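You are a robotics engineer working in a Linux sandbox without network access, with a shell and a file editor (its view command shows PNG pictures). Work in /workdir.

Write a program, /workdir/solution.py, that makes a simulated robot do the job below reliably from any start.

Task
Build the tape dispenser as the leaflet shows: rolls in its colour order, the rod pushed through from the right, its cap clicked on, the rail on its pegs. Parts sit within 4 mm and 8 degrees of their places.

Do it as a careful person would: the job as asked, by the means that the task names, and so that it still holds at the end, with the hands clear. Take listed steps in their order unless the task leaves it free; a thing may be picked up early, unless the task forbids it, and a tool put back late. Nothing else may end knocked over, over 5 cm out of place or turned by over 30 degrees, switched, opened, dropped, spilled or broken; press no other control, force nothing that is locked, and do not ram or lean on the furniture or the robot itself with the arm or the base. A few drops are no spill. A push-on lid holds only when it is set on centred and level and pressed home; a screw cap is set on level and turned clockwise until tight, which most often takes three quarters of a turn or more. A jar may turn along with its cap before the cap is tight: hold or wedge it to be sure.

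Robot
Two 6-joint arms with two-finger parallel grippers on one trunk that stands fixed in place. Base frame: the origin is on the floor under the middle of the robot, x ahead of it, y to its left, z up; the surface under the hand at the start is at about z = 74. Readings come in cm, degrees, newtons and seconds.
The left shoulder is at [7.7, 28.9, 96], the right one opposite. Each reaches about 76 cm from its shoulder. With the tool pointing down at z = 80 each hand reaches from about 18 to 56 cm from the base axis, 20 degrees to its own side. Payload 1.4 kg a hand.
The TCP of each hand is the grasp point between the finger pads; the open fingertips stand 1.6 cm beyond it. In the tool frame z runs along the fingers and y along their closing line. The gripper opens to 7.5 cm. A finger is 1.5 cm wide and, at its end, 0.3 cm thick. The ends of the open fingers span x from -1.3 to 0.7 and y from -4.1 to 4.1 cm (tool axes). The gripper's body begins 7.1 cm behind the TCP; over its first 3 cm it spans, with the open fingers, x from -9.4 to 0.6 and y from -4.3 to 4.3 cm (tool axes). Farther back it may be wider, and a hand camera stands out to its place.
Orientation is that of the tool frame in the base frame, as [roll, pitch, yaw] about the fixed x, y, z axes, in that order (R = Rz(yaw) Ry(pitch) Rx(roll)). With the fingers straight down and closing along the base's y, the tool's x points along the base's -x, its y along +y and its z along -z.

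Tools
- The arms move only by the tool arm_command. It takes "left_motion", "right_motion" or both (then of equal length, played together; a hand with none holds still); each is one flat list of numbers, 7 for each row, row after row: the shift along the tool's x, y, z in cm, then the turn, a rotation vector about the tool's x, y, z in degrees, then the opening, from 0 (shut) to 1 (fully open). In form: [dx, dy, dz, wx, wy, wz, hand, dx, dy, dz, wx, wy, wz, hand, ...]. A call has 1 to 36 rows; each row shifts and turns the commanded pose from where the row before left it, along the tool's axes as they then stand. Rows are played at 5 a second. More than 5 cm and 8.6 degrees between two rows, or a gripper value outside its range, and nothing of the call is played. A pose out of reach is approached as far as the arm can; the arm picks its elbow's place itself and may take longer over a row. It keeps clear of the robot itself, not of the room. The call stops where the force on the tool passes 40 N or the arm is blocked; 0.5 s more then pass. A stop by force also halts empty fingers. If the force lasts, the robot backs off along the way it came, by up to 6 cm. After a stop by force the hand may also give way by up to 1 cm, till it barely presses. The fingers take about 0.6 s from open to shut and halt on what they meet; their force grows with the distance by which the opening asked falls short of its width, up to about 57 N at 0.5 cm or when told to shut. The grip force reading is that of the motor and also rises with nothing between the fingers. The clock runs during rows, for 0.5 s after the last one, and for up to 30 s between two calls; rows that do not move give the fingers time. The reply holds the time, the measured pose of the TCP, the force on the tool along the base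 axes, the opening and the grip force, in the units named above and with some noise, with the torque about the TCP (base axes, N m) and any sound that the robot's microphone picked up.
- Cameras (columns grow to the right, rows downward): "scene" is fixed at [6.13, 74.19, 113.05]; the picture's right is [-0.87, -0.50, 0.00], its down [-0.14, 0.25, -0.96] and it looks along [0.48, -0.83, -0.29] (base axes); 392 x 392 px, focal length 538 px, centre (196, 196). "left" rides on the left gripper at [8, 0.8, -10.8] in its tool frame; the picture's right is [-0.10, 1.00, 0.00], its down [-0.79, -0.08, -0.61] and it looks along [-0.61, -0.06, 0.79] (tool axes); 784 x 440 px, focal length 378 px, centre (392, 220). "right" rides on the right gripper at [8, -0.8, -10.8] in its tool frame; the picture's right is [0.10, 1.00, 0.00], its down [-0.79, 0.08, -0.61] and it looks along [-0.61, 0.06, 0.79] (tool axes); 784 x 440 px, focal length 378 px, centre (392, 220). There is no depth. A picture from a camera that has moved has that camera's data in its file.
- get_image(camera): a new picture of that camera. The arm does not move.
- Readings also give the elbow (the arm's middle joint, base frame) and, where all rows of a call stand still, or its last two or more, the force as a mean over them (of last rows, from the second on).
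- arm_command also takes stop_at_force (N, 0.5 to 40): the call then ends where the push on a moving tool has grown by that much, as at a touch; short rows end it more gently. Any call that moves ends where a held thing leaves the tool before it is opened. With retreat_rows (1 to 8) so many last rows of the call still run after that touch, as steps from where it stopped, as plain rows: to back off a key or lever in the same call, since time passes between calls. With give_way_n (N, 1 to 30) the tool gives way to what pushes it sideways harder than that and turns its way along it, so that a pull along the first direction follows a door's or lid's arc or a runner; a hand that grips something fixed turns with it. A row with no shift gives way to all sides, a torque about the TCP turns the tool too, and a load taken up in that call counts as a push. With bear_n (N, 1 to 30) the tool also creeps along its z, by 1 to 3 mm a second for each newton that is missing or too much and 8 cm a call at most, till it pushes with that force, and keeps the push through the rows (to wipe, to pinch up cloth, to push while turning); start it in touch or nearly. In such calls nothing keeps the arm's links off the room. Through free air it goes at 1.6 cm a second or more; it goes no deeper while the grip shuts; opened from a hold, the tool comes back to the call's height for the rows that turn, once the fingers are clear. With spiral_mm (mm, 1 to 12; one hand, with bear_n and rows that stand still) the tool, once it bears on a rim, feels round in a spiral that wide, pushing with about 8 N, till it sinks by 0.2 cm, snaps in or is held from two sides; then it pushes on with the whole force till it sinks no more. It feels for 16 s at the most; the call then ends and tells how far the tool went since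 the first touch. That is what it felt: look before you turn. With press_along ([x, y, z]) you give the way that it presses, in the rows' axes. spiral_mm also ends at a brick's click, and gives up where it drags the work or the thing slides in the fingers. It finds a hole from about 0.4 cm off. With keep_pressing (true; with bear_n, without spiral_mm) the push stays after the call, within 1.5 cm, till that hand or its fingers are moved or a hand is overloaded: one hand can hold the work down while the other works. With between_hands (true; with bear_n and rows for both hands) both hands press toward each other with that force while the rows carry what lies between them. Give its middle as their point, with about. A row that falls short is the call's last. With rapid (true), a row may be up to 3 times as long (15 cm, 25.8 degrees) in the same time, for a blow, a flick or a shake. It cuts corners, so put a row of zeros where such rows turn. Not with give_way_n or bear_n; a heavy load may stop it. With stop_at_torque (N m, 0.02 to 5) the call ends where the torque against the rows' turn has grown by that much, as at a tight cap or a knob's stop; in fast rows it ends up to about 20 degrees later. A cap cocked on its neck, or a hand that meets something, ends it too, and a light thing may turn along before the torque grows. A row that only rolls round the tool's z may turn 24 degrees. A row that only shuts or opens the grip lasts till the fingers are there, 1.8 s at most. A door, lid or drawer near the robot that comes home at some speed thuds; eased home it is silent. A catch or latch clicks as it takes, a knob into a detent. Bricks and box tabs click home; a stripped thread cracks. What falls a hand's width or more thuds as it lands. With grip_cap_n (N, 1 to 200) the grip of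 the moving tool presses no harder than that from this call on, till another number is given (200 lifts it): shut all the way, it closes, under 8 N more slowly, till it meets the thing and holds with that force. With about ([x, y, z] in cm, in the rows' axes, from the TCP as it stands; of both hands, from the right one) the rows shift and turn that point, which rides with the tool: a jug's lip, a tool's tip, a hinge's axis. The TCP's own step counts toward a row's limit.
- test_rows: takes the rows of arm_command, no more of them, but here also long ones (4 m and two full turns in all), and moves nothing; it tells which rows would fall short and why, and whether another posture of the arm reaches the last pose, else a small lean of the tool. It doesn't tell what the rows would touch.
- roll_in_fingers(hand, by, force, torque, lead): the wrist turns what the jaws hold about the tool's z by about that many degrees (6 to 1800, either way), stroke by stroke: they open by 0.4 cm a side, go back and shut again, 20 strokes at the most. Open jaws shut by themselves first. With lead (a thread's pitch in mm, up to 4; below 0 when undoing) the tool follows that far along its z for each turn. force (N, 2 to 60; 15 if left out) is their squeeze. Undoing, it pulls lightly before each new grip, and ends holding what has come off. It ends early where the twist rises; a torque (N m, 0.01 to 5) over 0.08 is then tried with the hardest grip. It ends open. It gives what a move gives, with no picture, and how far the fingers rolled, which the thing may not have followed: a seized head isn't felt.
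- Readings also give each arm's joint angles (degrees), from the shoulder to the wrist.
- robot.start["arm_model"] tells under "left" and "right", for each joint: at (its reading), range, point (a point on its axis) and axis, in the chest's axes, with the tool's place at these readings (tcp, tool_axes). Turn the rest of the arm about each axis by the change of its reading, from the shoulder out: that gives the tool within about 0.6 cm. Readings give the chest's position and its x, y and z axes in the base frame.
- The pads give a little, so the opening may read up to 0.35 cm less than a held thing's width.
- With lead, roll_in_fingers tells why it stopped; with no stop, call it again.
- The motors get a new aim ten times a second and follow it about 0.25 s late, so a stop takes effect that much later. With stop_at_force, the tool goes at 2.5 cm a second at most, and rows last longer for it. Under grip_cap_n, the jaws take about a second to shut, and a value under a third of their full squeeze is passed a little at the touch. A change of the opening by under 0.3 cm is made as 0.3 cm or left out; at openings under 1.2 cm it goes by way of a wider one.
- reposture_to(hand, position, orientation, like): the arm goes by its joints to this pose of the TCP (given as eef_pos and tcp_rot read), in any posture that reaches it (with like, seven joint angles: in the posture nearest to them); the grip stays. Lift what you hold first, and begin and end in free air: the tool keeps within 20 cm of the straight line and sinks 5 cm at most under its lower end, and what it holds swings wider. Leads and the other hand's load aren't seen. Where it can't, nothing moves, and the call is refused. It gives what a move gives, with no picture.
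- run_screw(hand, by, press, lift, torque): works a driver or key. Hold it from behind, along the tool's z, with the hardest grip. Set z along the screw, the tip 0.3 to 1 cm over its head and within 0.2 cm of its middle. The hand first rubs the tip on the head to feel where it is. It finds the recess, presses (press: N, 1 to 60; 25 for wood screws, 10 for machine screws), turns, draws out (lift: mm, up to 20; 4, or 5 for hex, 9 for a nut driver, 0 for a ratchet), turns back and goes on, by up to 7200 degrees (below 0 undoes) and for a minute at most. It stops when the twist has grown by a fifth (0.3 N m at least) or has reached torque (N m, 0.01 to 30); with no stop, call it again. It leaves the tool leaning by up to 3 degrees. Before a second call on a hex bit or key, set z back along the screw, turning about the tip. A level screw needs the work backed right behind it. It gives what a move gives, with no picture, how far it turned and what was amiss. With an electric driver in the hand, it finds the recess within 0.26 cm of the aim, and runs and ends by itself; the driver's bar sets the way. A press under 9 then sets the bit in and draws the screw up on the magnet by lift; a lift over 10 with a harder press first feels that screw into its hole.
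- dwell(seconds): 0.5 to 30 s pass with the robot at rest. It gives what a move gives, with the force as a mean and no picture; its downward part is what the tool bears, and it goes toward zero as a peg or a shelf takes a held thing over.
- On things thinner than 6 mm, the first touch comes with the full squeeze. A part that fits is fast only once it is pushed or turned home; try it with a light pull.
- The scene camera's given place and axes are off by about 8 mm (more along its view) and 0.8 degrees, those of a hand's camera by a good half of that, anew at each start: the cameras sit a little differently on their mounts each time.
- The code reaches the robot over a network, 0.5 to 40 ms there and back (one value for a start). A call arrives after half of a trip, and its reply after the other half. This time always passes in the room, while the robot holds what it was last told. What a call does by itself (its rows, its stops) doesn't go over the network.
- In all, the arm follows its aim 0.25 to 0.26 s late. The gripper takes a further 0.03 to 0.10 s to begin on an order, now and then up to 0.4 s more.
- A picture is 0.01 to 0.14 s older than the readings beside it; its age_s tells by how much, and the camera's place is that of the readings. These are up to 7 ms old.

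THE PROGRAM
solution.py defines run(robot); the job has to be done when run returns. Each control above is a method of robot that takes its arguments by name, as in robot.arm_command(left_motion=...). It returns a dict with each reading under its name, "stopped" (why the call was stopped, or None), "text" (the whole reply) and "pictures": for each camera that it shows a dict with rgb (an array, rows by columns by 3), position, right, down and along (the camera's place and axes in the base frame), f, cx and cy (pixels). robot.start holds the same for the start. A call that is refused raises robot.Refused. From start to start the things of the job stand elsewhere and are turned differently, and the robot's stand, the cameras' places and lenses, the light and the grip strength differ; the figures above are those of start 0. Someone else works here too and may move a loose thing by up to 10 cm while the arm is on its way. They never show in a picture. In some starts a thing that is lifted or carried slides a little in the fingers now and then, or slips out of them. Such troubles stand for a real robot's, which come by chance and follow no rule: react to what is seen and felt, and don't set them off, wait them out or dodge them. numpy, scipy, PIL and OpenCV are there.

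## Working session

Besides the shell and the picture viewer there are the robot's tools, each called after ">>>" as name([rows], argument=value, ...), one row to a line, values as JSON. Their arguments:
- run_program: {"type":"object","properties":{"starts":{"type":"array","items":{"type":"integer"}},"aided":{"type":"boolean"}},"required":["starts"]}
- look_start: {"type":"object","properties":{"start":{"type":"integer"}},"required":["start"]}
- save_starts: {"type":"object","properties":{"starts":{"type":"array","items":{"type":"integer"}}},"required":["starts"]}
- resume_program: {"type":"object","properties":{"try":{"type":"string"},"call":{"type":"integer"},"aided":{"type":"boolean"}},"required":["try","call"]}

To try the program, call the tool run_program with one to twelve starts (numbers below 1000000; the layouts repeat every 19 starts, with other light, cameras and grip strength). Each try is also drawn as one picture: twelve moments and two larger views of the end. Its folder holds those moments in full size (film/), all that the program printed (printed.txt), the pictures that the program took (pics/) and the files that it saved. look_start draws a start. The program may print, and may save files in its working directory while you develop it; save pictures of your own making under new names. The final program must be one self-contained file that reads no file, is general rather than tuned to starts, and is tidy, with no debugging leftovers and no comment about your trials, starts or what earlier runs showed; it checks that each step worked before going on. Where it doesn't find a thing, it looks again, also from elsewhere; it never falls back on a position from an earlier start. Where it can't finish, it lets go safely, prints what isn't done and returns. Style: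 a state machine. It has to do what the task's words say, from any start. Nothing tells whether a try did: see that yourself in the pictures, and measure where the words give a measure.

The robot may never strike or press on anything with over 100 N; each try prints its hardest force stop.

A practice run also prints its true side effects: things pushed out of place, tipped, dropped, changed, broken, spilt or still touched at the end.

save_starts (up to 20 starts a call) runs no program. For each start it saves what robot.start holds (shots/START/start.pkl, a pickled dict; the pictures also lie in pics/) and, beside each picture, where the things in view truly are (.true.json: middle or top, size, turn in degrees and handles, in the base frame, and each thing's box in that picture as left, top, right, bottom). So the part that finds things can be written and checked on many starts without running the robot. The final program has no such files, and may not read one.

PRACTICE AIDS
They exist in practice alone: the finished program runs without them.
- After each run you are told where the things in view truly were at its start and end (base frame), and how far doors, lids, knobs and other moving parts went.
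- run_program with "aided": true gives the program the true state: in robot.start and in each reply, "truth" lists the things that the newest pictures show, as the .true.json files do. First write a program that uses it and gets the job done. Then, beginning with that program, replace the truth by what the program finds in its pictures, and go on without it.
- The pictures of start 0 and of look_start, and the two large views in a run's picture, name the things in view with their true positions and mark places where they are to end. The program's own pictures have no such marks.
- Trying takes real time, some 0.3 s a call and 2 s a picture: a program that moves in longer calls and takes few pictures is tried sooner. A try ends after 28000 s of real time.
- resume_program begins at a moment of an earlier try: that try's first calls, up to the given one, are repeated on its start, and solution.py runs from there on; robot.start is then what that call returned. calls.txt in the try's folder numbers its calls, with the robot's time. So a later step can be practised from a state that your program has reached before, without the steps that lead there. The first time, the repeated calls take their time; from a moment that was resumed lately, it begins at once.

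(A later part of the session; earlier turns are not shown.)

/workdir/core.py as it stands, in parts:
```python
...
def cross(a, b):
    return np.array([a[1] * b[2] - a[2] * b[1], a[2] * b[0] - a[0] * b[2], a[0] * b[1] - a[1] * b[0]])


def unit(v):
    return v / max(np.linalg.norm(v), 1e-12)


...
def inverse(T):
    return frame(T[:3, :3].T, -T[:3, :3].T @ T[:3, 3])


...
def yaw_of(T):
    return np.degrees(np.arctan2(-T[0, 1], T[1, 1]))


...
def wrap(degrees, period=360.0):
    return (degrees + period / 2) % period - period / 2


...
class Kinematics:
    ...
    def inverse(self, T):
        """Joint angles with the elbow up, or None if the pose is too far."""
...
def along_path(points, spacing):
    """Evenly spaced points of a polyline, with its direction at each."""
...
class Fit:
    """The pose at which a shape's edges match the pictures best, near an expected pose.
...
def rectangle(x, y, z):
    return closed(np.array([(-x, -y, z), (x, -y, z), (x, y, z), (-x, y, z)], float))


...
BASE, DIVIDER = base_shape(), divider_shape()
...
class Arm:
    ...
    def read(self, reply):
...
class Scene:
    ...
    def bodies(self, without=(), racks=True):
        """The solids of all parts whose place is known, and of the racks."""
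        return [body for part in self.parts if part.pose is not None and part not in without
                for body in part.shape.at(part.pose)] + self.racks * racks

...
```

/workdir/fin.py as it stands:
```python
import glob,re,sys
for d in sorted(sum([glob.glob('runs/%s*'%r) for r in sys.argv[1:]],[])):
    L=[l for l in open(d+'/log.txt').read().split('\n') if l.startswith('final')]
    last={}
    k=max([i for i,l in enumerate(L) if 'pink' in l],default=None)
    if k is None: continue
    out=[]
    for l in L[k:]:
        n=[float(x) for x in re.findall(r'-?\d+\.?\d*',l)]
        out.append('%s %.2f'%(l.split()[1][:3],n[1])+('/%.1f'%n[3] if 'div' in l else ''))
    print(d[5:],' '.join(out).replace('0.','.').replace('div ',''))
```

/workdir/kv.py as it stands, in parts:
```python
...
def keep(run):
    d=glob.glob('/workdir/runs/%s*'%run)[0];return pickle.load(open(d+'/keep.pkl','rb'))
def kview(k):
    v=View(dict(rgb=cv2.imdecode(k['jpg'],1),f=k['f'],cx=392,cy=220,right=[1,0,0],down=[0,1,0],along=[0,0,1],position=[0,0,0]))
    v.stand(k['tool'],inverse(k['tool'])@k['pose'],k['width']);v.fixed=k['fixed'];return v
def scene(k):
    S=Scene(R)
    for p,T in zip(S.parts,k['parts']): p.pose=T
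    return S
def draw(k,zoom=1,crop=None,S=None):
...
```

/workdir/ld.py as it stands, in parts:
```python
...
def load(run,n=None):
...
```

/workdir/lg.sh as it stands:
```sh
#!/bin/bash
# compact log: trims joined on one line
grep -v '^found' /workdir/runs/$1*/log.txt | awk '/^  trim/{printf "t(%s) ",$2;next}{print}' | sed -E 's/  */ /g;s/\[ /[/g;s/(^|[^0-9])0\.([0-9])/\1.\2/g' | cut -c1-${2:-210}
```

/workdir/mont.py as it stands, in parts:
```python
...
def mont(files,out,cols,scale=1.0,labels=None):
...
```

>>> run_program(starts=[38,46,47,48,49,50,54,62])

```text
start 38: the program ran to its end; ended at 986 s after 576 calls; force stops 0; side effects: none; picture: runs/060_start38/film.png
truly, at the start (base frame, cm): dispenser base middle [50.5, 1.6, 76.8], turned -95.0 degrees; divider middle [48.8, 33.8, 78.5], turned -89.0 degrees; divider middle [48.9, 29.8, 78.5], turned -89.0 degrees; divider middle [48.9, 25.8, 78.5], turned -89.0 degrees; divider middle [49.0, 21.8, 78.5], turned -89.0 degrees; divider middle [49.0, 17.8, 78.5], turned -89.0 degrees; divider middle [49.0, 13.8, 78.5], turned -89.0 degrees; washi tape middle [36.0, -32.1, 77.2], turned -176.0 degrees; washi tape middle [36.1, -43.3, 77.2], turned -176.0 degrees; washi tape middle [35.9, -20.9, 77.2], turned -176.0 degrees; washi tape middle [36.0, -37.7, 77.2], turned -176.0 degrees; washi tape middle [35.9, -26.5, 77.2], turned -176.0 degrees; dispenser rod middle [54.0, -31.4, 76.2], turned -96.0 degrees; front rail middle [37.8, 2.1, 76.3], turned 106.0 degrees; end cap middle [36.0, 17.6, 76.2], turned -89.0 degrees; blue project board middle [41.2, -4.8, 75.1], turned -89.0 degrees
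truly, at the end (base frame, cm): dispenser base middle [31.9, 1.8, 76.8], turned -94.0 degrees; divider middle [33.7, 10.2, 80.0], turned 86.0 degrees; divider middle [33.5, 6.8, 80.0], turned -94.0 degrees; divider middle [33.2, 3.5, 80.0], turned -94.0 degrees; divider middle [33.0, 0.1, 80.0], turned -94.0 degrees; divider middle [32.8, -3.3, 80.0], turned -94.0 degrees; divider middle [32.5, -6.7, 80.0], turned -94.0 degrees; washi tape middle [33.6, 8.3, 79.8], turned -4.0 degrees; washi tape middle [33.4, 5.2, 79.8], turned 176.0 degrees; washi tape middle [33.1, 2.0, 79.8], turned -4.0 degrees; washi tape middle [32.8, -1.4, 79.8], turned -4.0 degrees; washi tape middle [32.6, -4.8, 79.8], turned -4.0 degrees; dispenser rod middle [33.2, 1.4, 79.8], turned -4.0 degrees; front rail middle [28.3, 2.1, 79.0], turned -94.0 degrees; end cap middle [34.0, 11.7, 79.8], turned -4.0 degrees; blue project board middle [41.2, -4.7, 75.1], turned -89.0 degrees
The dispenser is built.

start 46: the program ran to its end; ended at 1066 s after 629 calls; force stops 0; side effects: none; picture: runs/060_start46/film.png
truly, at the start (base frame, cm): dispenser base middle [34.9, 4.6, 76.8], turned 97.0 degrees; divider middle [39.3, 38.8, 78.5], turned -88.0 degrees; divider middle [39.4, 34.8, 78.5], turned -88.0 degrees; divider middle [39.5, 30.8, 78.5], turned -88.0 degrees; divider middle [39.6, 26.8, 78.5], turned -88.0 degrees; divider middle [39.7, 22.8, 78.5], turned -88.0 degrees; divider middle [39.8, 18.8, 78.5], turned -88.0 degrees; washi tape middle [27.5, -27.2, 77.2], turned -177.0 degrees; washi tape middle [27.8, -38.4, 77.2], turned -177.0 degrees; washi tape middle [27.2, -16.0, 77.2], turned -177.0 degrees; washi tape middle [27.7, -32.8, 77.2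], turned -177.0 degrees; washi tape middle [27.4, -21.6, 77.2], turned -177.0 degrees; dispenser rod middle [45.5, -26.2, 76.2], turned -90.0 degrees; front rail middle [21.7, 11.1, 76.3], turned 61.0 degrees; end cap middle [26.7, 22.5, 76.2], turned -88.0 degrees; blue project board middle [32.3, 0.1, 75.1], turned -88.0 degrees
truly, at the end (base frame, cm): dispenser base middle [34.5, 3.7, 76.8], turned -94.0 degrees; divider middle [36.3, 12.0, 80.0], turned 86.0 degrees; divider middle [36.0, 8.7, 80.0], turned 87.0 degrees; divider middle [35.8, 5.3, 80.0], turned -93.0 degrees; divider middle [35.6, 1.9, 80.0], turned -93.0 degrees; divider middle [35.4, -1.5, 80.0], turned -93.0 degrees; divider middle [35.2, -4.9, 80.0], turned -93.0 degrees; washi tape middle [36.1, 10.5, 79.8], turned -4.0 degrees; washi tape middle [35.9, 6.8, 79.8], turned -4.0 degrees; washi tape middle [35.7, 3.8, 79.8], turned -4.0 degrees; washi tape middle [35.5, 0.2, 79.8], turned 176.0 degrees; washi tape middle [35.3, -3.0, 79.8], turned -4.0 degrees; dispenser rod middle [35.8, 3.2, 79.8], turned -3.0 degrees; front rail middle [30.9, 3.8, 79.0], turned 87.0 degrees; end cap middle [36.4, 13.4, 79.8], turned 177.0 degrees; folded teal t-shirt middle [49.6, -63.2, 77.1], turned -89.0 degrees
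push_rod: the fingers did not get round the divider
The dispenser is built.

start 47: the program ran to its end; ended at 907 s after 542 calls; force stops 0; side effects: none; picture: runs/060_start47/film.png
truly, at the start (base frame, cm): dispenser base middle [44.4, 1.4, 76.8], turned -131.0 degrees; divider middle [45.8, 38.9, 78.5], turned -89.0 degrees; divider middle [45.8, 34.9, 78.5], turned -89.0 degrees; divider middle [45.8, 30.9, 78.5], turned -89.0 degrees; divider middle [45.9, 26.9, 78.5], turned -89.0 degrees; divider middle [45.9, 22.9, 78.5], turned -89.0 degrees; divider middle [46.0, 18.9, 78.5], turned -89.0 degrees; washi tape middle [32.9, -27.0, 77.2], turned -180.0 degrees; washi tape middle [33.1, -38.2, 77.2], turned -180.0 degrees; washi tape middle [32.8, -15.8, 77.2], turned -180.0 degrees; washi tape middle [33.0, -32.6, 77.2], turned -180.0 degrees; washi tape middle [32.9, -21.4, 77.2], turned -180.0 degrees; dispenser rod middle [50.9, -26.3, 76.2], turned -93.0 degrees; front rail middle [27.4, 3.7, 76.3], turned 122.0 degrees; end cap middle [32.9, 22.7, 76.2], turned -89.0 degrees; blue project board middle [38.2, 0.3, 75.1], turned -89.0 degrees
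truly, at the end (base frame, cm): dispenser base middle [32.4, 2.5, 76.8], turned -94.0 degrees; divider middle [34.3, 10.8, 80.0], turned 86.0 degrees; divider middle [34.0, 7.4, 80.0], turned 86.0 degrees; divider middle [33.8, 4.0, 80.0], turned 86.0 degrees; divider middle [33.5, 0.6, 80.0], turned -94.0 degrees; divider middle [33.2, -2.8, 80.0], turned -94.0 degrees; divider middle [33.0, -6.1, 80.0], turned -94.0 degrees; washi tape middle [34.1, 9.0, 79.8], turned -4.0 degrees; washi tape middle [33.8, 5.7, 79.8], turned 176.0 degrees; washi tape middle [33.6, 2.5, 79.8], turned -4.0 degrees; washi tape middle [33.3, -0.9, 79.8], turned 176.0 degrees; washi tape middle [33.1, -4.3, 79.8], turned -4.0 degrees; dispenser rod middle [33.7, 2.1, 79.8], turned -4.0 degrees; front rail middle [28.8, 2.8, 79.0], turned 85.0 degrees; end cap middle [34.5, 12.4, 79.8], turned -4.0 degrees; folded teal t-shirt middle [54.6, -58.2, 77.1], turned -89.0 degrees
The dispenser is built.

start 48: the program ran to its end; ended at 1081 s after 627 calls; force stops 0; side effects: none; picture: runs/060_start48/film.png
truly, at the start (base frame, cm): dispenser base middle [47.5, 2.9, 76.8], turned 99.0 degrees; divider middle [44.1, 39.9, 78.5], turned -90.0 degrees; divider middle [44.1, 35.9, 78.5], turned -90.0 degrees; divider middle [44.1, 31.9, 78.5], turned -90.0 degrees; divider middle [44.1, 27.9, 78.5], turned -90.0 degrees; divider middle [44.1, 23.9, 78.5], turned -90.0 degrees; divider middle [44.1, 19.9, 78.5], turned -90.0 degrees; washi tape middle [30.7, -25.9, 77.2], turned 179.0 degrees; washi tape middle [30.7, -37.1, 77.2], turned 179.0 degrees; washi tape middle [30.7, -14.7, 77.2], turned 179.0 degrees; washi tape middle [30.7, -31.5, 77.2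], turned 179.0 degrees; washi tape middle [30.7, -20.3, 77.2], turned 179.0 degrees; dispenser rod middle [48.7, -25.3, 76.2], turned -98.0 degrees; front rail middle [29.7, -7.5, 76.3], turned -11.0 degrees; end cap middle [31.1, 23.8, 76.2], turned -90.0 degrees; blue project board middle [36.1, 1.3, 75.1], turned -90.0 degrees
truly, at the end (base frame, cm): dispenser base middle [32.3, 2.1, 76.8], turned -95.0 degrees; divider middle [34.2, 10.5, 80.0], turned 85.0 degrees; divider middle [33.9, 7.2, 80.0], turned 85.0 degrees; divider middle [33.6, 3.8, 80.0], turned -95.0 degrees; divider middle [33.4, 0.3, 80.0], turned -95.0 degrees; divider middle [33.1, -3.0, 80.0], turned -95.0 degrees; divider middle [32.8, -6.4, 80.0], turned -95.0 degrees; washi tape middle [34.1, 8.8, 79.8], turned -5.0 degrees; washi tape middle [33.8, 5.5, 79.8], turned -5.0 degrees; washi tape middle [33.5, 2.3, 79.8], turned -5.0 degrees; washi tape middle [33.2, -1.4, 79.8], turned 175.0 degrees; washi tape middle [33.0, -4.5, 79.8], turned 175.0 degrees; dispenser rod middle [33.6, 1.7, 79.8], turned -5.0 degrees; front rail middle [28.7, 2.4, 79.0], turned -95.0 degrees; end cap middle [34.4, 11.9, 79.8], turned 175.0 degrees; folded teal t-shirt middle [54.5, -58.2, 77.1], turned -89.0 degrees
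set_divider: the divider cannot be held steady over its place
The dispenser is built.

start 49: the program ran to its end; ended at 993 s after 585 calls; force stops 0; side effects: none; picture: runs/060_start49/film.png
truly, at the start (base frame, cm): dispenser base middle [38.6, 6.0, 76.8], turned -90.0 degrees; divider middle [41.3, 43.0, 78.5], turned -90.0 degrees; divider middle [41.3, 39.0, 78.5], turned -90.0 degrees; divider middle [41.3, 35.0, 78.5], turned -90.0 degrees; divider middle [41.3, 31.0, 78.5], turned -90.0 degrees; divider middle [41.3, 27.0, 78.5], turned -90.0 degrees; divider middle [41.3, 23.0, 78.5], turned -90.0 degrees; washi tape middle [27.7, -22.7, 77.2], turned -180.0 degrees; washi tape middle [27.7, -33.9, 77.2], turned -180.0 degrees; washi tape middle [27.8, -11.5, 77.2], turned -180.0 degrees; washi tape middle [27.7, -28.3, 77.2], turned -180.0 degrees; washi tape middle [27.8, -17.1, 77.2], turned -180.0 degrees; dispenser rod middle [45.7, -22.2, 76.2], turned -91.0 degrees; front rail middle [23.0, 17.5, 76.3], turned -81.0 degrees; end cap middle [28.3, 27.0, 76.2], turned -90.0 degrees; blue project board middle [33.3, 4.5, 75.1], turned -90.0 degrees
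truly, at the end (base frame, cm): dispenser base middle [32.7, 3.6, 76.8], turned -95.0 degrees; divider middle [34.7, 12.0, 80.0], turned 85.0 degrees; divider middle [34.4, 8.6, 80.0], turned 85.0 degrees; divider middle [34.0, 5.2, 80.0], turned 85.0 degrees; divider middle [33.7, 1.8, 80.0], turned -95.0 degrees; divider middle [33.4, -1.6, 80.0], turned -95.0 degrees; divider middle [33.1, -5.0, 80.0], turned -96.0 degrees; washi tape middle [34.5, 10.1, 79.8], turned -5.0 degrees; washi tape middle [34.2, 6.9, 79.8], turned -5.0 degrees; washi tape middle [33.9, 3.7, 79.8], turned -5.0 degrees; washi tape middle [33.5, 0.2, 79.8], turned -5.0 degrees; washi tape middle [33.2, -3.4, 79.8], turned -5.0 degrees; dispenser rod middle [33.9, 3.2, 79.8], turned -6.0 degrees; front rail middle [29.1, 4.0, 79.0], turned -96.0 degrees; end cap middle [34.9, 13.4, 79.8], turned 173.0 degrees; folded teal t-shirt middle [49.5, -53.2, 77.1], turned -89.0 degrees
place_base: the base is not where it was
The dispenser is built.

start 50: the program ran to its end; ended at 917 s after 552 calls; force stops 0; side effects: none; picture: runs/060_start50/film.png
truly, at the start (base frame, cm): dispenser base middle [37.3, 4.7, 76.8], turned -23.0 degrees; divider middle [40.2, 38.1, 78.5], turned -90.0 degrees; divider middle [40.2, 34.1, 78.5], turned -90.0 degrees; divider middle [40.2, 30.1, 78.5], turned -90.0 degrees; divider middle [40.3, 26.1, 78.5], turned -90.0 degrees; divider middle [40.3, 22.1, 78.5], turned -90.0 degrees; divider middle [40.3, 18.1, 78.5], turned -90.0 degrees; washi tape middle [27.0, -27.7, 77.2], turned -178.0 degrees; washi tape middle [27.1, -38.9, 77.2], turned -178.0 degrees; washi tape middle [27.0, -16.5, 77.2], turned -178.0 degrees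; washi tape middle [27.1, -33.3, 77.2], turned -178.0 degrees; washi tape middle [27.0, -22.1, 77.2], turned -178.0 degrees; dispenser rod middle [45.0, -27.1, 76.2], turned -93.0 degrees; front rail middle [21.4, -5.8, 76.3], turned -97.0 degrees; end cap middle [27.3, 22.0, 76.2], turned -90.0 degrees; blue project board middle [32.4, -0.5, 75.1], turned -90.0 degrees
truly, at the end (base frame, cm): dispenser base middle [32.5, 3.0, 76.8], turned -95.0 degrees; divider middle [34.5, 11.4, 80.0], turned 86.0 degrees; divider middle [34.2, 7.9, 80.0], turned -95.0 degrees; divider middle [33.9, 4.5, 80.0], turned -95.0 degrees; divider middle [33.6, 1.2, 80.0], turned -95.0 degrees; divider middle [33.4, -2.2, 80.0], turned -95.0 degrees; divider middle [33.1, -5.6, 80.0], turned -94.0 degrees; washi tape middle [34.3, 9.4, 79.8], turned 175.0 degrees; washi tape middle [34.0, 6.3, 79.8], turned -5.0 degrees; washi tape middle [33.8, 3.0, 79.8], turned 175.0 degrees; washi tape middle [33.5, -0.3, 79.8], turned 175.0 degrees; washi tape middle [33.2, -3.7, 79.8], turned 175.0 degrees; dispenser rod middle [33.8, 2.6, 79.8], turned 175.0 degrees; front rail middle [28.9, 3.2, 79.0], turned -94.0 degrees; end cap middle [34.7, 12.8, 79.8], turned 175.0 degrees; folded teal t-shirt middle [49.5, -63.2, 77.1], turned -89.0 degrees
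The dispenser is built.

start 54: the program ran to its end; ended at 1026 s after 605 calls; force stops 0; side effects: none; picture: runs/060_start54/film.png
truly, at the start (base frame, cm): dispenser base middle [39.3, 12.4, 76.8], turned -75.0 degrees; divider middle [38.9, 48.8, 78.5], turned -89.0 degrees; divider middle [39.0, 44.8, 78.5], turned -89.0 degrees; divider middle [39.1, 40.9, 78.5], turned -89.0 degrees; divider middle [39.2, 36.9, 78.5], turned -89.0 degrees; divider middle [39.3, 32.9, 78.5], turned -89.0 degrees; divider middle [39.4, 28.9, 78.5], turned -89.0 degrees; washi tape middle [27.1, -17.2, 77.2], turned -179.0 degrees; washi tape middle [27.4, -28.4, 77.2], turned -179.0 degrees; washi tape middle [26.8, -6.0, 77.2], turned -179.0 degrees; washi tape middle [27.2, -22.8, 77.2], turned -179.0 degrees; washi tape middle [26.9, -11.6, 77.2], turned -179.0 degrees; dispenser rod middle [45.1, -16.2, 76.2], turned -94.0 degrees; front rail middle [26.3, 6.3, 76.3], turned 97.0 degrees; end cap middle [26.3, 32.5, 76.2], turned -89.0 degrees; blue project board middle [31.9, 10.2, 75.1], turned -89.0 degrees
truly, at the end (base frame, cm): dispenser base middle [36.9, 3.4, 76.8], turned -92.0 degrees; divider middle [38.5, 11.9, 80.0], turned 88.0 degrees; divider middle [38.3, 8.5, 80.0], turned 88.0 degrees; divider middle [38.2, 5.1, 80.0], turned 88.0 degrees; divider middle [38.1, 1.7, 80.0], turned 87.0 degrees; divider middle [37.9, -1.7, 80.0], turned -92.0 degrees; divider middle [37.8, -5.1, 80.0], turned -92.0 degrees; washi tape middle [38.4, 10.3, 79.8], turned -2.0 degrees; washi tape middle [38.3, 6.7, 79.8], turned -2.0 degrees; washi tape middle [38.1, 3.6, 79.8], turned 178.0 degrees; washi tape middle [38.0, 0.1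, 79.8], turned -2.0 degrees; washi tape middle [37.8, -3.3, 79.8], turned -2.0 degrees; dispenser rod middle [38.2, 3.1, 79.8], turned -2.0 degrees; front rail middle [33.3, 3.6, 79.0], turned 88.0 degrees; end cap middle [38.7, 13.3, 79.8], turned 178.0 degrees; folded teal t-shirt middle [49.6, -48.2, 77.1], turned -89.0 degrees
The dispenser is built.

start 62: the program ran to its end; ended at 984 s after 586 calls; force stops 0; side effects: none; picture: runs/060_start62/film.png
truly, at the start (base frame, cm): dispenser base middle [49.4, 2.8, 76.8], turned -178.0 degrees; divider middle [49.0, 33.1, 78.5], turned -89.0 degrees; divider middle [49.1, 29.1, 78.5], turned -89.0 degrees; divider middle [49.2, 25.1, 78.5], turned -89.0 degrees; divider middle [49.2, 21.1, 78.5], turned -89.0 degrees; divider middle [49.3, 17.1, 78.5], turned -89.0 degrees; divider middle [49.4, 13.1, 78.5], turned -89.0 degrees; washi tape middle [36.8, -32.9, 77.2], turned -175.0 degrees; washi tape middle [37.0, -44.0, 77.2], turned -175.0 degrees; washi tape middle [36.6, -21.7, 77.2], turned -175.0 degrees; washi tape middle [36.9, -38.4, 77.2], turned -175.0 degrees; washi tape middle [36.7, -27.3, 77.2], turned -175.0 degrees; dispenser rod middle [54.8, -32.0, 76.2], turned -94.0 degrees; front rail middle [32.9, -9.7, 76.3], turned -89.0 degrees; end cap middle [36.3, 16.8, 76.2], turned -89.0 degrees; blue project board middle [41.7, -5.5, 75.1], turned -89.0 degrees
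truly, at the end (base frame, cm): dispenser base middle [30.6, 2.0, 76.8], turned -93.0 degrees; divider middle [32.3, 10.4, 80.0], turned 87.0 degrees; divider middle [32.1, 7.0, 80.0], turned -93.0 degrees; divider middle [32.0, 3.6, 80.0], turned -93.0 degrees; divider middle [31.8, 0.2, 80.0], turned -93.0 degrees; divider middle [31.6, -3.2, 80.0], turned -93.0 degrees; divider middle [31.4, -6.5, 80.0], turned -93.0 degrees; washi tape middle [32.2, 8.5, 79.8], turned 177.0 degrees; washi tape middle [32.0, 5.3, 79.8], turned -3.0 degrees; washi tape middle [31.8, 2.1, 79.8], turned -3.0 degrees; washi tape middle [31.6, -1.3, 79.8], turned -3.0 degrees; washi tape middle [31.5, -4.7, 79.8], turned -3.0 degrees; dispenser rod middle [31.9, 1.6, 79.8], turned -3.0 degrees; front rail middle [27.0, 2.1, 79.0], turned -93.0 degrees; end cap middle [32.5, 11.8, 79.8], turned -3.0 degrees; blue project board middle [41.8, -5.5, 75.1], turned -89.0 degrees
The dispenser is built.
```

```bash
cd /workdir; ls runs/060_start46 runs/060_start46/film; python3 fin.py 060; for s in 46 48 49; do echo "--- $s"; ./lg.sh 060_start$s 170 | grep -B14 -A1 'TROUBLE'; done
```

```text
runs/060_start46:
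calls.txt
ck.pkl
film
film.png
keep.pkl
log.txt
pics
printed.txt
solution.py
trace.pkl

runs/060_start46/film:
00_0s.png
01_34s.png
02_111s.png
03_145s.png
04_186s.png
05_264s.png
06_332s.png
07_467s.png
08_589s.png
09_731s.png
10_1001s.png
11_1066s.png
060_start38 pin -.28 yel .08 gre .16 blu .17 pur .19 rod .02 cap -.09 -.02/.2 -.01/.2 -.08/.9 -.03/.2 -.07/.9 -.02/.3 rai -.06
060_start46 pin .06 yel -.05 gre .30 blu .14 pur .30 rod .04 cap -.02 .07/-.9 .05/-.3 .02/-.3 .08/-.6 .09/-.8 .05/-.6 rai .12
060_start47 pin -.27 yel -.10 gre .09 blu .09 pur .11 rod .07 cap -.03 -.05/.4 -.05/.6 -.04/.5 -.00/-.1 -.04/1.3 -.06/.7 rai -.02
060_start48 pin -.18 yel .01 gre .08 blu -.10 pur .07 rod -.07 cap -.19 -.10/.9 -.04/.4 -.08/.9 -.04/.4 -.08/.7 -.08/.7 rai -.16
060_start49 pin -.16 yel -.03 gre .21 blu .12 pur -.10 rod -.01 cap -.07 .01/-.2 -.01/.0 .01/-.0 -.02/.1 -.01/.1 .01/.1 rai .03
060_start50 pin -.19 yel .10 gre .21 blu .25 pur .26 rod .09 cap .04 .02/-.2 .03/-.5 .05/-.4 -.00/.0 .03/-.5 .02/-.1 rai .08
060_start54 pin -.05 yel -.17 gre .09 blu .02 pur .03 rod -.05 cap -.16 -.09/.7 -.07/1.0 -.11/.6 -.09/.5 -.08/1.2 -.09/.9 rai -.07
060_start62 pin -.22 yel .02 gre .24 blu .24 pur .18 rod .05 cap -.04 -.00/.0 .03/-.4 .03/-.2 -.00/-.1 -.02/.4 .03/-.0 rai .06
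--- 46
 vice 8.1 4.0 -15.42 .00 [.02 .05 .23 -.12] [-.18 -.2 -.17 -.26] [1.8, -8.5, .8] 
 vice 8.4 4.0 -14.38 .00 [.14 .23 1.69 .14] [-.19 -.21 -.25 -.27] [2.4, -8.5, .1] 
 vice 7.3 4.0 -13.37 .00 [.02 .21 1.06 -.26] [-.18 -.19 -.24 -.15] [3.0, -8.3, -.3] 
pressed 8 steps 7.3 N short -.46 False
 vice 3.6 2.0 -13.33 .00 [-.07 .07 .07 -.3 ] [-.1 -.07 -.08 -.02] [.1, -6.7, -.6] 
 vice .0 .0 -13.35 .00 [-.11 -.04 -.2 -.24] [.04 -.01 .1 .1 ] [7.0, -1.4, -1.0] 
look 85 left True [-.07 -.12 -.01] 714.10
look 86 right True [-.09 -.13 -.02] 714.10
track [0. .01 .02] .98 55 -9.4/.98 -5.4/.97 .0/.00 -3.5/.62 -5.3/.94 -.9/.91
rod at [-1.32 -13.42 -.15 -.24 .58 -.35]
== push_rod call 377 t 714.10
look 87 left True [.06 .04 .02] 720.10
track [-.02 .01 .06] 1.00 18 -9.1/.96 -5.3/.98 -.2/.88 -2.6/.97 -4.9/.75 -.1/.95
at grasp [.12 -.21 1.24 -.34 -.27 -.09]
TROUBLE push_rod the fingers did not get round the divider
== recover call 385 t 725.20
--- 48
track [-.05 -.12 -.36] .99 88 .9/.98 2.1/1.00 .0/.98 .0/.00 .0/.00
poise [-.05 .23 -0. -.07 .23 -0. -.05 .26 .03 -.07 .26 .03]
t(.42) look 45 left True [-.03 .02 -.05] 405.80
hold [-0. -.02 -.02 .2 .13 .1 ] .95 143 [.02 .06 .03 .5 .34 .61]
track [.06 .12 .42] .98 92 -1.6/.98 3.2/1.00 -1.9/1.00 .0/.00 .0/.00
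poise [-.07 -.13 .02 -.06 -.16 .02 -.07 -.17 .01 -.06 -.2 .01]
t(.87) look 46 left True [.04 .12 -.02] 408.40
hold [0. .03 .02 -.28 -.1 -.07] .97 143 [.02 .06 .03 .49 .34 .59]
track [-.06 -.12 -.37] .99 88 .2/1.00 2.0/1.00 1.0/.98 .0/.00 .0/.00
poise [-0. .19 -.01 -0. .21 -.01 -0. .22 -.01 -0. .24 -.01]
t(.49) look 47 left True [-.01 .02 -.04] 410.90
hold [-0. -.01 -.01 .14 .04 -.05] .95 143 [.02 .06 .03 .51 .34 .61]
track [.06 .12 .39] .99 92 -1.4/.98 3.3/1.00 -1.9/1.00 .0/.00 .0/.00
poise [-.09 -.17 0. -.09 -.18 0. -.09 -.23 -.01 -.09 -.25 -.01]
t(2.06) t(1.30) t(.77) TROUBLE set_divider the divider cannot be held steady over its place
== recover call 187 t 418.10
--- 49
look 6 left True [.03 -.03 -.01] 33.80
look 7 right True [-.01 -.02 -.01] 41.10
look 8 right True [-.03 -.05 .04] 45.70
look 9 right True [-.03 .02 0. ] 50.20
look 10 right True [-.05 .01 .03] 54.80
look 11 right True [.04 -.01 -.04] 60.10
== read_leaflet call 28 t 62.60
look 12 right False [.04 -.01 -.04] 89.70
leaflet 5.09 ('pink', 'yellow', 'green', 'blue', 'purple')
== place_base call 31 t 94.80
site [-.59 -1.2 0. ] .07 6.51
convey base left 1.14 1.14 4.94 [-.59 -1.2 0. ] -5.00 2.20
look 13 left True [.01 .06 -.05] 101.80
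relocate base [.68 -.08 0. 0. 0. -1.47] .18 158
TROUBLE place_base the base is not where it was
== recover call 33 t 101.80
```

```bash
cd /workdir && grep -n -E 'found base|relocate base' runs/060_start49/log.txt | head; grep -n -A8 'def nudge\|def difference' src/a_head.py | head -30; python3 - <<'EOF'
from kv import *
K=keep('060_start48');K2=keep('060_start49')
def after(K,i):
    k=dict(K[i]);k['parts']=K[i+1]['parts'];return k
ims=[draw(after(K,i),2,(180,0,572,220)) for i in (45,46)]+[draw(K2[13]),draw(K2[14])]
mont(ims,'/workdir/v/a.png',2,1,[45,46,13,14])
EOF
```

```text
15:found base [5.33 1.48 0.  ] -0.00 1.00 0.75
37:relocate base [ 0.68 -0.08  0.    0.    0.   -1.47] 0.18 158
51:relocate base [ 0.5  -0.03  0.    0.    0.   -0.94] 0.27 1825
66:found base [ 8.81 -3.82  0.  ] -0.80 1.00 0.75
71:relocate base [-0.03 -0.09  0.    0.    0.   -0.  ] 1.00 204
77:relocate base [-0.1   0.06  0.    0.    0.   -0.46] 0.99 198
75:def difference(A, B):
76-    """Shift and rotation vector, in the outer axes, that take pose A to pose B."""
77-    return np.concatenate([B[:3, 3] - A[:3, 3], rotvec(B[:3, :3] @ A[:3, :3].T)])
78-
79-
80:def nudge(T, d):
81-    return frame(turn(d[3:]) @ T[:3, :3], T[:3, 3] + d[:3])
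82-
83-
84-def apart(A, B):
85-    """Distance in cm and angle in degrees between two poses."""
86-    d = difference(A, B)
87-    return np.linalg.norm(d[:3]), np.degrees(np.linalg.norm(d[3:]))
88-
```

View /workdir/v/a.png

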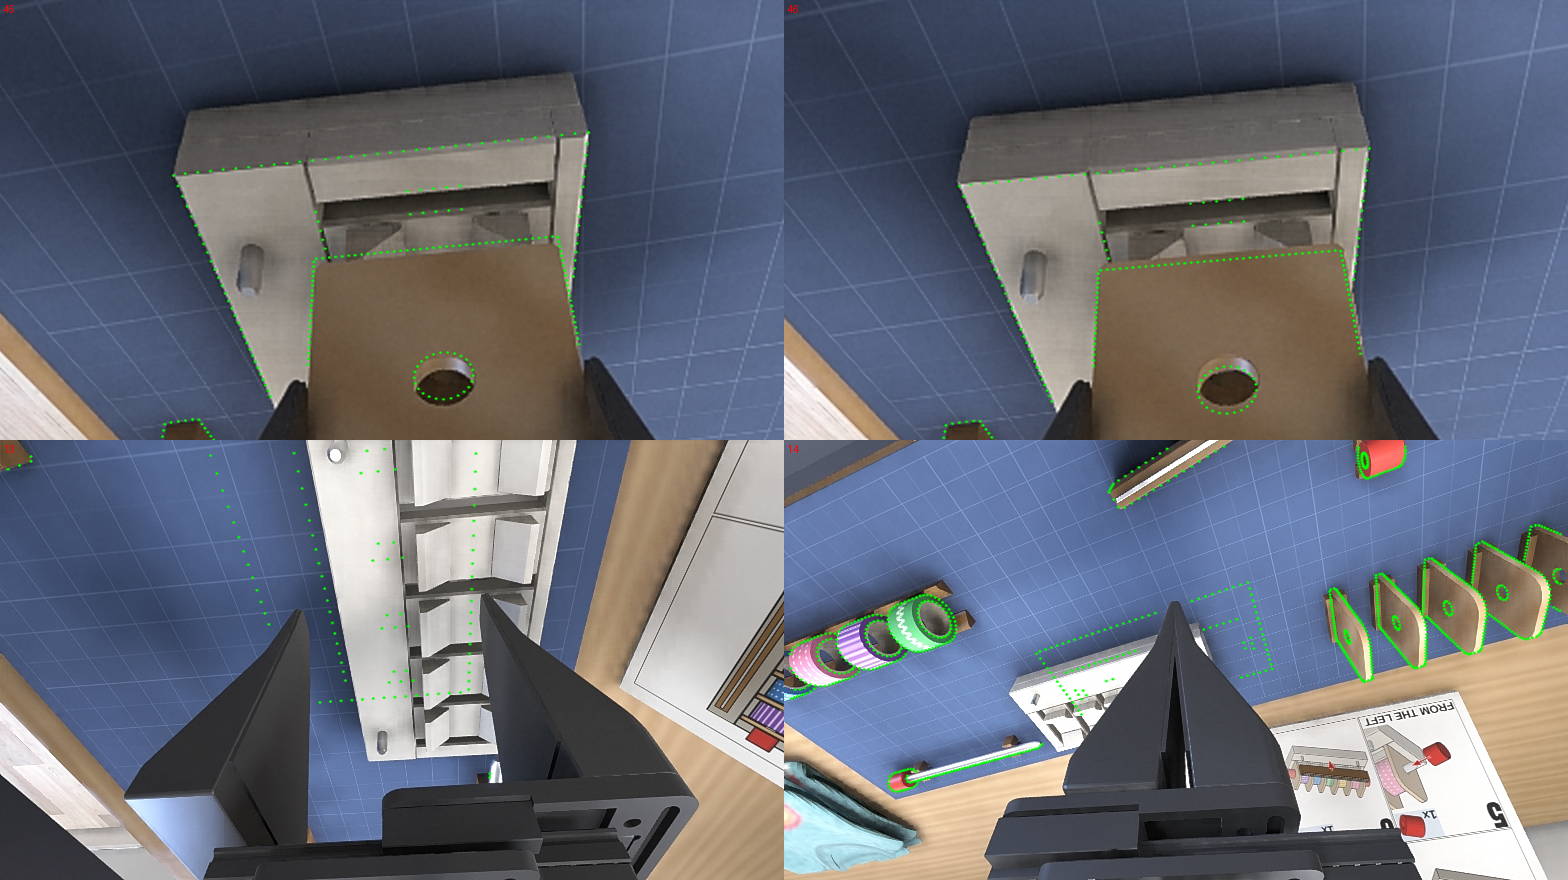

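```bash
cd /workdir && cat > t61.py <<'EOF'
import sys,glob,re,copy
from kv import *
import core
def variant(bottom):
    b=copy.copy(BASE)
    rows=[BASE.borders]
    if bottom:
        R=rectangle(4.8,10.0,0.02)
        for p,q in zip(R,R[1:]):
            n=cross(unit(q-p),Z)
            pts,d=along_path([p,q],0.3);N=np.tile(n,(len(pts),1))
            rows.append(np.stack([pts,d,np.cross(N,d),N],1))
    b.borders=np.vstack(rows);return b
V=[variant(0),variant(1)]
res={}
for d in sorted(glob.glob('runs/060_*')+glob.glob('runs/057_start5[36]')):
    K=pickle.load(open(d+'/keep.pkl','rb'));L=open(d+'/log.txt').read().split('\n')
    groups=[];state=None;cur=[];last=[]
    for l in L:
        if l.startswith('=='): state=l.split()[1]
        if l.startswith('look'): last.append(int(l.split()[1]))
        if l.startswith('relocate') or l.startswith('seated') or l.startswith('rod at') or l.startswith('=='): last=[]
        if l.startswith('poise'): cur.append(last[-2:]);last=[]
        if (l.startswith('guided') or l.startswith('==') or l.startswith('at grasp') or l.startswith('  vice')) and cur: groups.append((state,cur));cur=[]
    for state,g in groups:
        out=[]
        for ids in g:
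            k=K[ids[-1]];S=scene(k);B=S.base.pose
            held=[]
            # held part: take the pose booked at the next look
            views=[kview(K[i]) for i in ids]
            others=S.bodies([S.base])
            fs=[Fit(v,B,(0.15,0.15,0,0,0,0.7),views,others) for v in V]
            out.append([(*(inverse(K[g[0][-1]]['parts'][0])@f.pose)[:2,3],wrap(yaw_of(f.pose)-yaw_of(K[g[0][-1]]['parts'][0])),f.support,f.count) for f in fs])
        res.setdefault(state,[]).append(np.array(out))
    print(d,flush=True)
pickle.dump(res,open('t61.pkl','wb'))
for s,G in res.items():
    j=np.vstack([np.diff(g[:,:,:3],axis=0) for g in G if len(g)>1]);a=np.vstack(G)
    print(s,len(j))
    for v in (0,1): print('  ',v,'rms',np.sqrt((j[:,v]**2).mean(0)).round(3),'p95',np.percentile(np.abs(j[:,v]),95,axis=0).round(2),'sup',a[:,v,3].mean().round(2),np.percentile(a[:,v,3],5).round(2),'count',a[:,v,4].mean().round(),np.percentile(a[:,v,4],5))
    print('   bias',(a[:,1,:3]-a[:,0,:3]).mean(0).round(3),(a[:,1,:3]-a[:,0,:3]).std(0).round(3))
EOF
time python3 t61.py | tail -22
```

```text
   1 rms [0.01 0.02 0.1 ] p95 [0.02 0.03 0.16] sup 0.98 0.93 count 93.0 70.0
   bias [-0.    0.   -0.01] [0.01 0.02 0.07]
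set_roll 58
   0 rms [0.01 0.04 0.07] p95 [0.04 0.11 0.13] sup 0.78 0.0 count 41.0 0.0
   1 rms [0.01 0.04 0.07] p95 [0.04 0.11 0.13] sup 0.78 0.0 count 41.0 0.0
   bias [0. 0. 0.] [0. 0. 0.]
aim_rod 13
   0 rms [0.01 0.01 0.07] p95 [0.01 0.01 0.12] sup 0.85 0.28 count 32.0 23.15
   1 rms [0.01 0.01 0.07] p95 [0.01 0.01 0.12] sup 0.84 0.28 count 33.0 25.15
   bias [-0.  0.  0.] [0.   0.   0.01]
set_cap 25
   0 rms [0.01 0.03 0.06] p95 [0.02 0.07 0.11] sup 0.96 0.88 count 69.0 53.4
   1 rms [0.01 0.03 0.04] p95 [0.02 0.07 0.09] sup 0.85 0.66 count 101.0 85.4
   bias [0.   0.   0.01] [0.01 0.03 0.04]
set_rail 26
   0 rms [0.05 0.03 0.22] p95 [0.11 0.05 0.55] sup 0.81 0.7 count 142.0 128.75
   1 rms [0.02 0.01 0.11] p95 [0.05 0.02 0.25] sup 0.89 0.78 count 233.0 184.5
   bias [0.   0.02 0.05] [0.03 0.07 0.15]
recover 10
   0 rms [0.03 0.09 0.28] p95 [0.05 0.13 0.42] sup 0.97 0.94 count 94.0 89.1
   1 rms [0.   0.01 0.03] p95 [0.01 0.01 0.04] sup 0.97 0.94 count 110.0 94.2
   bias [-0.01 -0.01 -0.08] [0.02 0.04 0.17]
real	0m25.023s
user	0m44.786s
sys	0m0.416s
```

```bash
cd /workdir && python3 - <<'EOF'
import pickle,numpy as np
res=pickle.load(open('t61.pkl','rb'))
for s in ('set_divider','set_cap'):
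    G=res[s]
    j=np.vstack([np.diff(g[:,:,:3],axis=0) for g in G if len(g)>1]);a=np.vstack(G)
    for v in (0,1): print(s,v,'rms',np.sqrt((j[:,v]**2).mean(0)).round(3),'max',np.abs(j[:,v]).max(0).round(2),'sup',a[:,v,3].mean().round(2),a[:,v,3].min().round(2))
EOF
diff -rq src src_bak3; cat src/a_head.py | sed -n 22,189p
```

```text
set_divider 0 rms [0.01  0.022 0.082] max [0.06 0.14 0.41] sup 0.99 0.9
set_divider 1 rms [0.012 0.017 0.096] max [0.06 0.1  0.52] sup 0.98 0.72
set_cap 0 rms [0.011 0.031 0.055] max [0.02 0.08 0.13] sup 0.96 0.86
set_cap 1 rms [0.01  0.03  0.044] max [0.02 0.08 0.09] sup 0.85 0.6
class Trouble(Exception):
    """A step did not work; the state machine looks again and decides what to do."""


# ---------------------------------------------------------------- geometry

def cross(a, b):
    return np.array([a[1] * b[2] - a[2] * b[1], a[2] * b[0] - a[0] * b[2], a[0] * b[1] - a[1] * b[0]])


def unit(v):
    return v / max(np.linalg.norm(v), 1e-12)


def turn(w):
    """Rotation matrix of a rotation vector in radians."""
    return cv2.Rodrigues(np.asarray(w, float))[0]


def rotvec(R):
    w = np.array([R[2, 1] - R[1, 2], R[0, 2] - R[2, 0], R[1, 0] - R[0, 1]]) / 2
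    s, c = np.linalg.norm(w), (np.trace(R) - 1) / 2
    if s < 1e-3 and c < 0:
        return cv2.Rodrigues(np.ascontiguousarray(R))[0].ravel()
    return w * (np.arctan2(s, c) / s if s > 1e-9 else 1.0)


def frame(R=EYE, p=(0, 0, 0)):
    T = np.eye(4)
    T[:3, :3], T[:3, 3] = R, p
    return T


def shift(x=0.0, y=0.0, z=0.0):
    return frame(p=(x, y, z))


def spin(axis, degrees):
    return frame(turn(np.asarray(axis) * np.radians(degrees)))


def flat(x, y, yaw, z=0.0):
    return shift(x, y, z) @ spin(Z, yaw)


def inverse(T):
    return frame(T[:3, :3].T, -T[:3, :3].T @ T[:3, 3])


def apply(T, points):
    return np.asarray(points, float) @ T[:3, :3].T + T[:3, 3]


def difference(A, B):
    """Shift and rotation vector, in the outer axes, that take pose A to pose B."""
    return np.concatenate([B[:3, 3] - A[:3, 3], rotvec(B[:3, :3] @ A[:3, :3].T)])


def nudge(T, d):
    return frame(turn(d[3:]) @ T[:3, :3], T[:3, 3] + d[:3])


def apart(A, B):
    """Distance in cm and angle in degrees between two poses."""
    d = difference(A, B)
    return np.linalg.norm(d[:3]), np.degrees(np.linalg.norm(d[3:]))


def between(A, B, speed):
    """Poses on the straight way from A to B, one for each row of a move at that speed in cm/s."""
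    way, (far, angle) = difference(A, B), apart(A, B)
    return [nudge(A, s * way) for s in np.linspace(0, 1, int(max(far * 5 / speed, angle / 4)) + 2)[1:]]


def yaw_of(T):
    return np.degrees(np.arctan2(-T[0, 1], T[1, 1]))


def levelled(T):
    """The pose turned about its own y axis till its x axis is level."""
    return T @ spin(Y, np.degrees(np.arctan2(T[2, 0], T[2, 2])))


def wrap(degrees, period=360.0):
    return (degrees + period / 2) % period - period / 2


def angle_about(axis, a, b):
    return np.arctan2(axis @ cross(a, b), a @ b - (a @ axis) * (b @ axis))


def square_up(M):
    u, _, v = np.linalg.svd(np.asarray(M, float))
    return u @ v


def box(x, y, z):
    return np.array(list(itertools.product(x, y, z)), float)


def ring(radius, y, count=24, centre=(0.0, 0.0)):
    """Points of a circle about an axis along y."""
    a = np.arange(count) * 2 * np.pi / count
    return np.c_[centre[0] + radius * np.cos(a), np.full(count, y), centre[1] + radius * np.sin(a)]


def drum(radius, y0, y1, count=24):
    return np.vstack([ring(radius, y0, count), ring(radius, y1, count)])


class Solid:
    """A convex body."""

    def __init__(self, points):
        points = np.asarray(points, float)
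        hull = ConvexHull(points)
        self.points = points[hull.vertices]
        self.planes = np.unique(hull.equations.round(5), axis=0)
        self.centre = self.points.mean(0)
        self.radius = np.linalg.norm(self.points - self.centre, axis=1).max()
        edges = [points[hull.simplices[i, k - 1]] - points[hull.simplices[i, k - 2]]
                 for i, row in enumerate(hull.neighbors) for k, j in enumerate(row)
                 if hull.equations[i, :3] @ hull.equations[j, :3] < 0.9999]
        directions = []
        for edge in map(unit, sorted(edges, key=lambda e: -e @ e)):
            if len(directions) < 6 and all(abs(edge @ d) < 0.999 for d in directions):
                directions.append(edge)
        self.directions = np.array(directions)

    def gap(self, other, pose):
        """Lower bound of the distance to another body at a pose in this one's frame; negative in overlap."""
        R = pose[:3, :3]
        crossed = np.cross(self.directions[:, None], other.directions @ R.T).reshape(-1, 3)
        lengths = np.linalg.norm(crossed, axis=1)
        points = apply(pose, other.points)
        axes = np.vstack([self.planes[:, :3], other.planes[:, :3] @ R.T, unit(points.mean(0) - self.centre),
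                          crossed[lengths > 0.05] / lengths[lengths > 0.05, None]])
        mine, theirs = self.points @ axes.T, points @ axes.T
        return max((theirs.min(0) - mine.max(0)).max(), (mine.min(0) - theirs.max(0)).max())

    def blocks(self, eye, points, margin):
        """Which of the sight lines from the eye to the points pass through the body."""
        height = self.planes[:, :3] @ eye + self.planes[:, 3] - margin
        rate = (points - eye) @ self.planes[:, :3].T
        t = -height / np.where(np.abs(rate) < 1e-9, 1e-9, rate)
        enter = np.where(rate < 0, t, 0).max(1)
        leave = np.where(rate >= 0, t, 1).min(1)
        return enter < leave


def clearance(these, those, enough=3.0):
    """The least distance between two lists of (solid, pose), or `enough` if it is more."""
    if not these or not those:
        return enough
    a, b = (np.array([[*apply(T, s.centre), s.radius] for s, T in group]) for group in (these, those))
    bounds = np.linalg.norm(a[:, None, :3] - b[:, :3], axis=2) - a[:, None, 3] - b[:, 3]
    least = enough
    for i, j in zip(*np.unravel_index(np.argsort(bounds, axis=None), bounds.shape)):
        if bounds[i, j] >= least:
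            break
        relative = inverse(these[i][1]) @ those[j][1]
        for one, other, T in ((these[i][0], those[j][0], relative), (those[j][0], these[i][0], inverse(relative))):
            if (one.planes @ np.r_[apply(T, other.centre), 1]).max() - other.radius >= least:
                break
        else:
            least = min(least, these[i][0].gap(those[j][0], relative))
    return least
```

```bash
cd /workdir && cat > t62.py <<'EOF'
exec(open('t61.py').read().split('res={}')[0])
res={}
for d in sorted(glob.glob('runs/060_*')+glob.glob('runs/057_*')):
    K=pickle.load(open(d+'/keep.pkl','rb'));L=open(d+'/log.txt').read().split('\n')
    state=None;last=[]
    for l in L:
        if l.startswith('=='): state=l.split()[1]
        if 'look ' in l and l.startswith('look'): last.append(int(l.split()[1]))
        if l.startswith(('track','relocate base','found base')) and last:
            ids=last if l.startswith('found') or state=='survey' else last[-2:]
            nxt=K[min(ids[-1]+1,len(K)-1)]
            S=scene(K[ids[-1]]) if K[ids[-1]]['parts'][0] is not None else scene(nxt)
            if S.base.pose is not None:
                views=[kview(K[i]) for i in ids if K[i]['fixed'] or len(ids)<3]
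                fs=[Fit(v,S.base.pose,(0.3,0.3,0,0,0,1.5),views,S.bodies([S.base])) for v in V]
                res.setdefault(state,[]).append([(f.support,f.count) for f in fs])
            last=[]
        if l.startswith(('relocate','seated','rod at','==')) and state!='survey': last=[]
for s,a in res.items():
    a=np.array(a)
    print(s,len(a),*[' | ok %.2f p2 %.2f p10 %.2f worst %.0f'%(((a[:,v,0]>.6)&(a[:,v,1]>25)).mean(),*np.percentile(a[a[:,v,1]>25,v,0],[2,10]),(a[:,v,1]*(a[:,v,0]-.5)).min()) for v in (0,1)])
EOF
time python3 t62.py
```

```text
survey 32  | ok 0.97 p2 0.61 p10 0.91 worst -426  | ok 0.97 p2 0.58 p10 0.90 worst -637
place_base 39  | ok 0.95 p2 0.25 p10 0.98 worst -64  | ok 0.95 p2 0.25 p10 0.98 worst -64
set_divider 392  | ok 1.00 p2 0.93 p10 0.97 worst -0  | ok 1.00 p2 0.88 p10 0.96 worst -0
set_roll 253  | ok 0.70 p2 0.74 p10 0.82 worst -3  | ok 0.70 p2 0.74 p10 0.82 worst -3
aim_rod 67  | ok 0.81 p2 0.28 p10 0.80 worst -8  | ok 0.85 p2 0.29 p10 0.81 worst -8
push_rod 121  | ok 0.94 p2 0.48 p10 0.87 worst -20  | ok 0.94 p2 0.49 p10 0.84 worst -20
home_rod 54  | ok 0.94 p2 0.47 p10 0.84 worst -33  | ok 0.94 p2 0.56 p10 0.80 worst -33
set_cap 87  | ok 1.00 p2 0.81 p10 0.83 worst 15  | ok 0.98 p2 0.60 p10 0.67 worst 3
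click_cap 14  | ok 1.00 p2 0.77 p10 0.79 worst 52  | ok 1.00 p2 0.65 p10 0.67 worst 39
inspect 118  | ok 0.72 p2 0.14 p10 0.39 worst -31  | ok 0.72 p2 0.14 p10 0.39 worst -31
set_rail 73  | ok 0.84 p2 0.41 p10 0.56 worst -22  | ok 0.95 p2 0.57 p10 0.70 worst -6
real	1m35.377s
user	2m54.164s
sys	0m1.369s
```

```bash
cd /workdir && sed -i 's/for p,q in zip(R,R\[1:\]):/for p,q in list(zip(R,R[1:]))[3:]:/' t61.py && python3 t62.py | cut -c1-130 && python3 t61.py | grep -A3 -E '^set_rail|^set_div' | cut -c1-130
```

```text
survey 32  | ok 0.97 p2 0.61 p10 0.91 worst -426  | ok 0.97 p2 0.61 p10 0.91 worst -550
place_base 39  | ok 0.95 p2 0.25 p10 0.98 worst -64  | ok 0.95 p2 0.25 p10 0.98 worst -64
set_divider 392  | ok 1.00 p2 0.93 p10 0.97 worst -0  | ok 1.00 p2 0.93 p10 0.97 worst -0
set_roll 253  | ok 0.70 p2 0.74 p10 0.82 worst -3  | ok 0.70 p2 0.74 p10 0.82 worst -3
aim_rod 67  | ok 0.81 p2 0.28 p10 0.80 worst -8  | ok 0.81 p2 0.28 p10 0.80 worst -8
push_rod 121  | ok 0.94 p2 0.48 p10 0.87 worst -20  | ok 0.94 p2 0.48 p10 0.87 worst -20
home_rod 54  | ok 0.94 p2 0.47 p10 0.84 worst -33  | ok 0.94 p2 0.47 p10 0.84 worst -33
set_cap 87  | ok 1.00 p2 0.81 p10 0.83 worst 15  | ok 1.00 p2 0.81 p10 0.83 worst 15
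click_cap 14  | ok 1.00 p2 0.77 p10 0.79 worst 52  | ok 1.00 p2 0.77 p10 0.79 worst 52
inspect 118  | ok 0.72 p2 0.14 p10 0.39 worst -31  | ok 0.72 p2 0.14 p10 0.39 worst -31
set_rail 73  | ok 0.84 p2 0.41 p10 0.56 worst -22  | ok 0.90 p2 0.51 p10 0.67 worst -19
set_divider 110
   0 rms [0.01 0.02 0.08] p95 [0.02 0.03 0.15] sup 0.99 0.96 count 89.0 70.0
   1 rms [0.01 0.02 0.08] p95 [0.02 0.03 0.15] sup 0.99 0.96 count 89.0 70.0
   bias [0. 0. 0.] [0. 0. 0.]
--
set_rail 26
   0 rms [0.05 0.03 0.22] p95 [0.11 0.05 0.55] sup 0.81 0.7 count 142.0 128.75
   1 rms [0.02 0.03 0.09] p95 [0.04 0.05 0.2 ] sup 0.87 0.75 count 201.0 143.5
   bias [ 0.01 -0.    0.04] [0.03 0.01 0.14]
```

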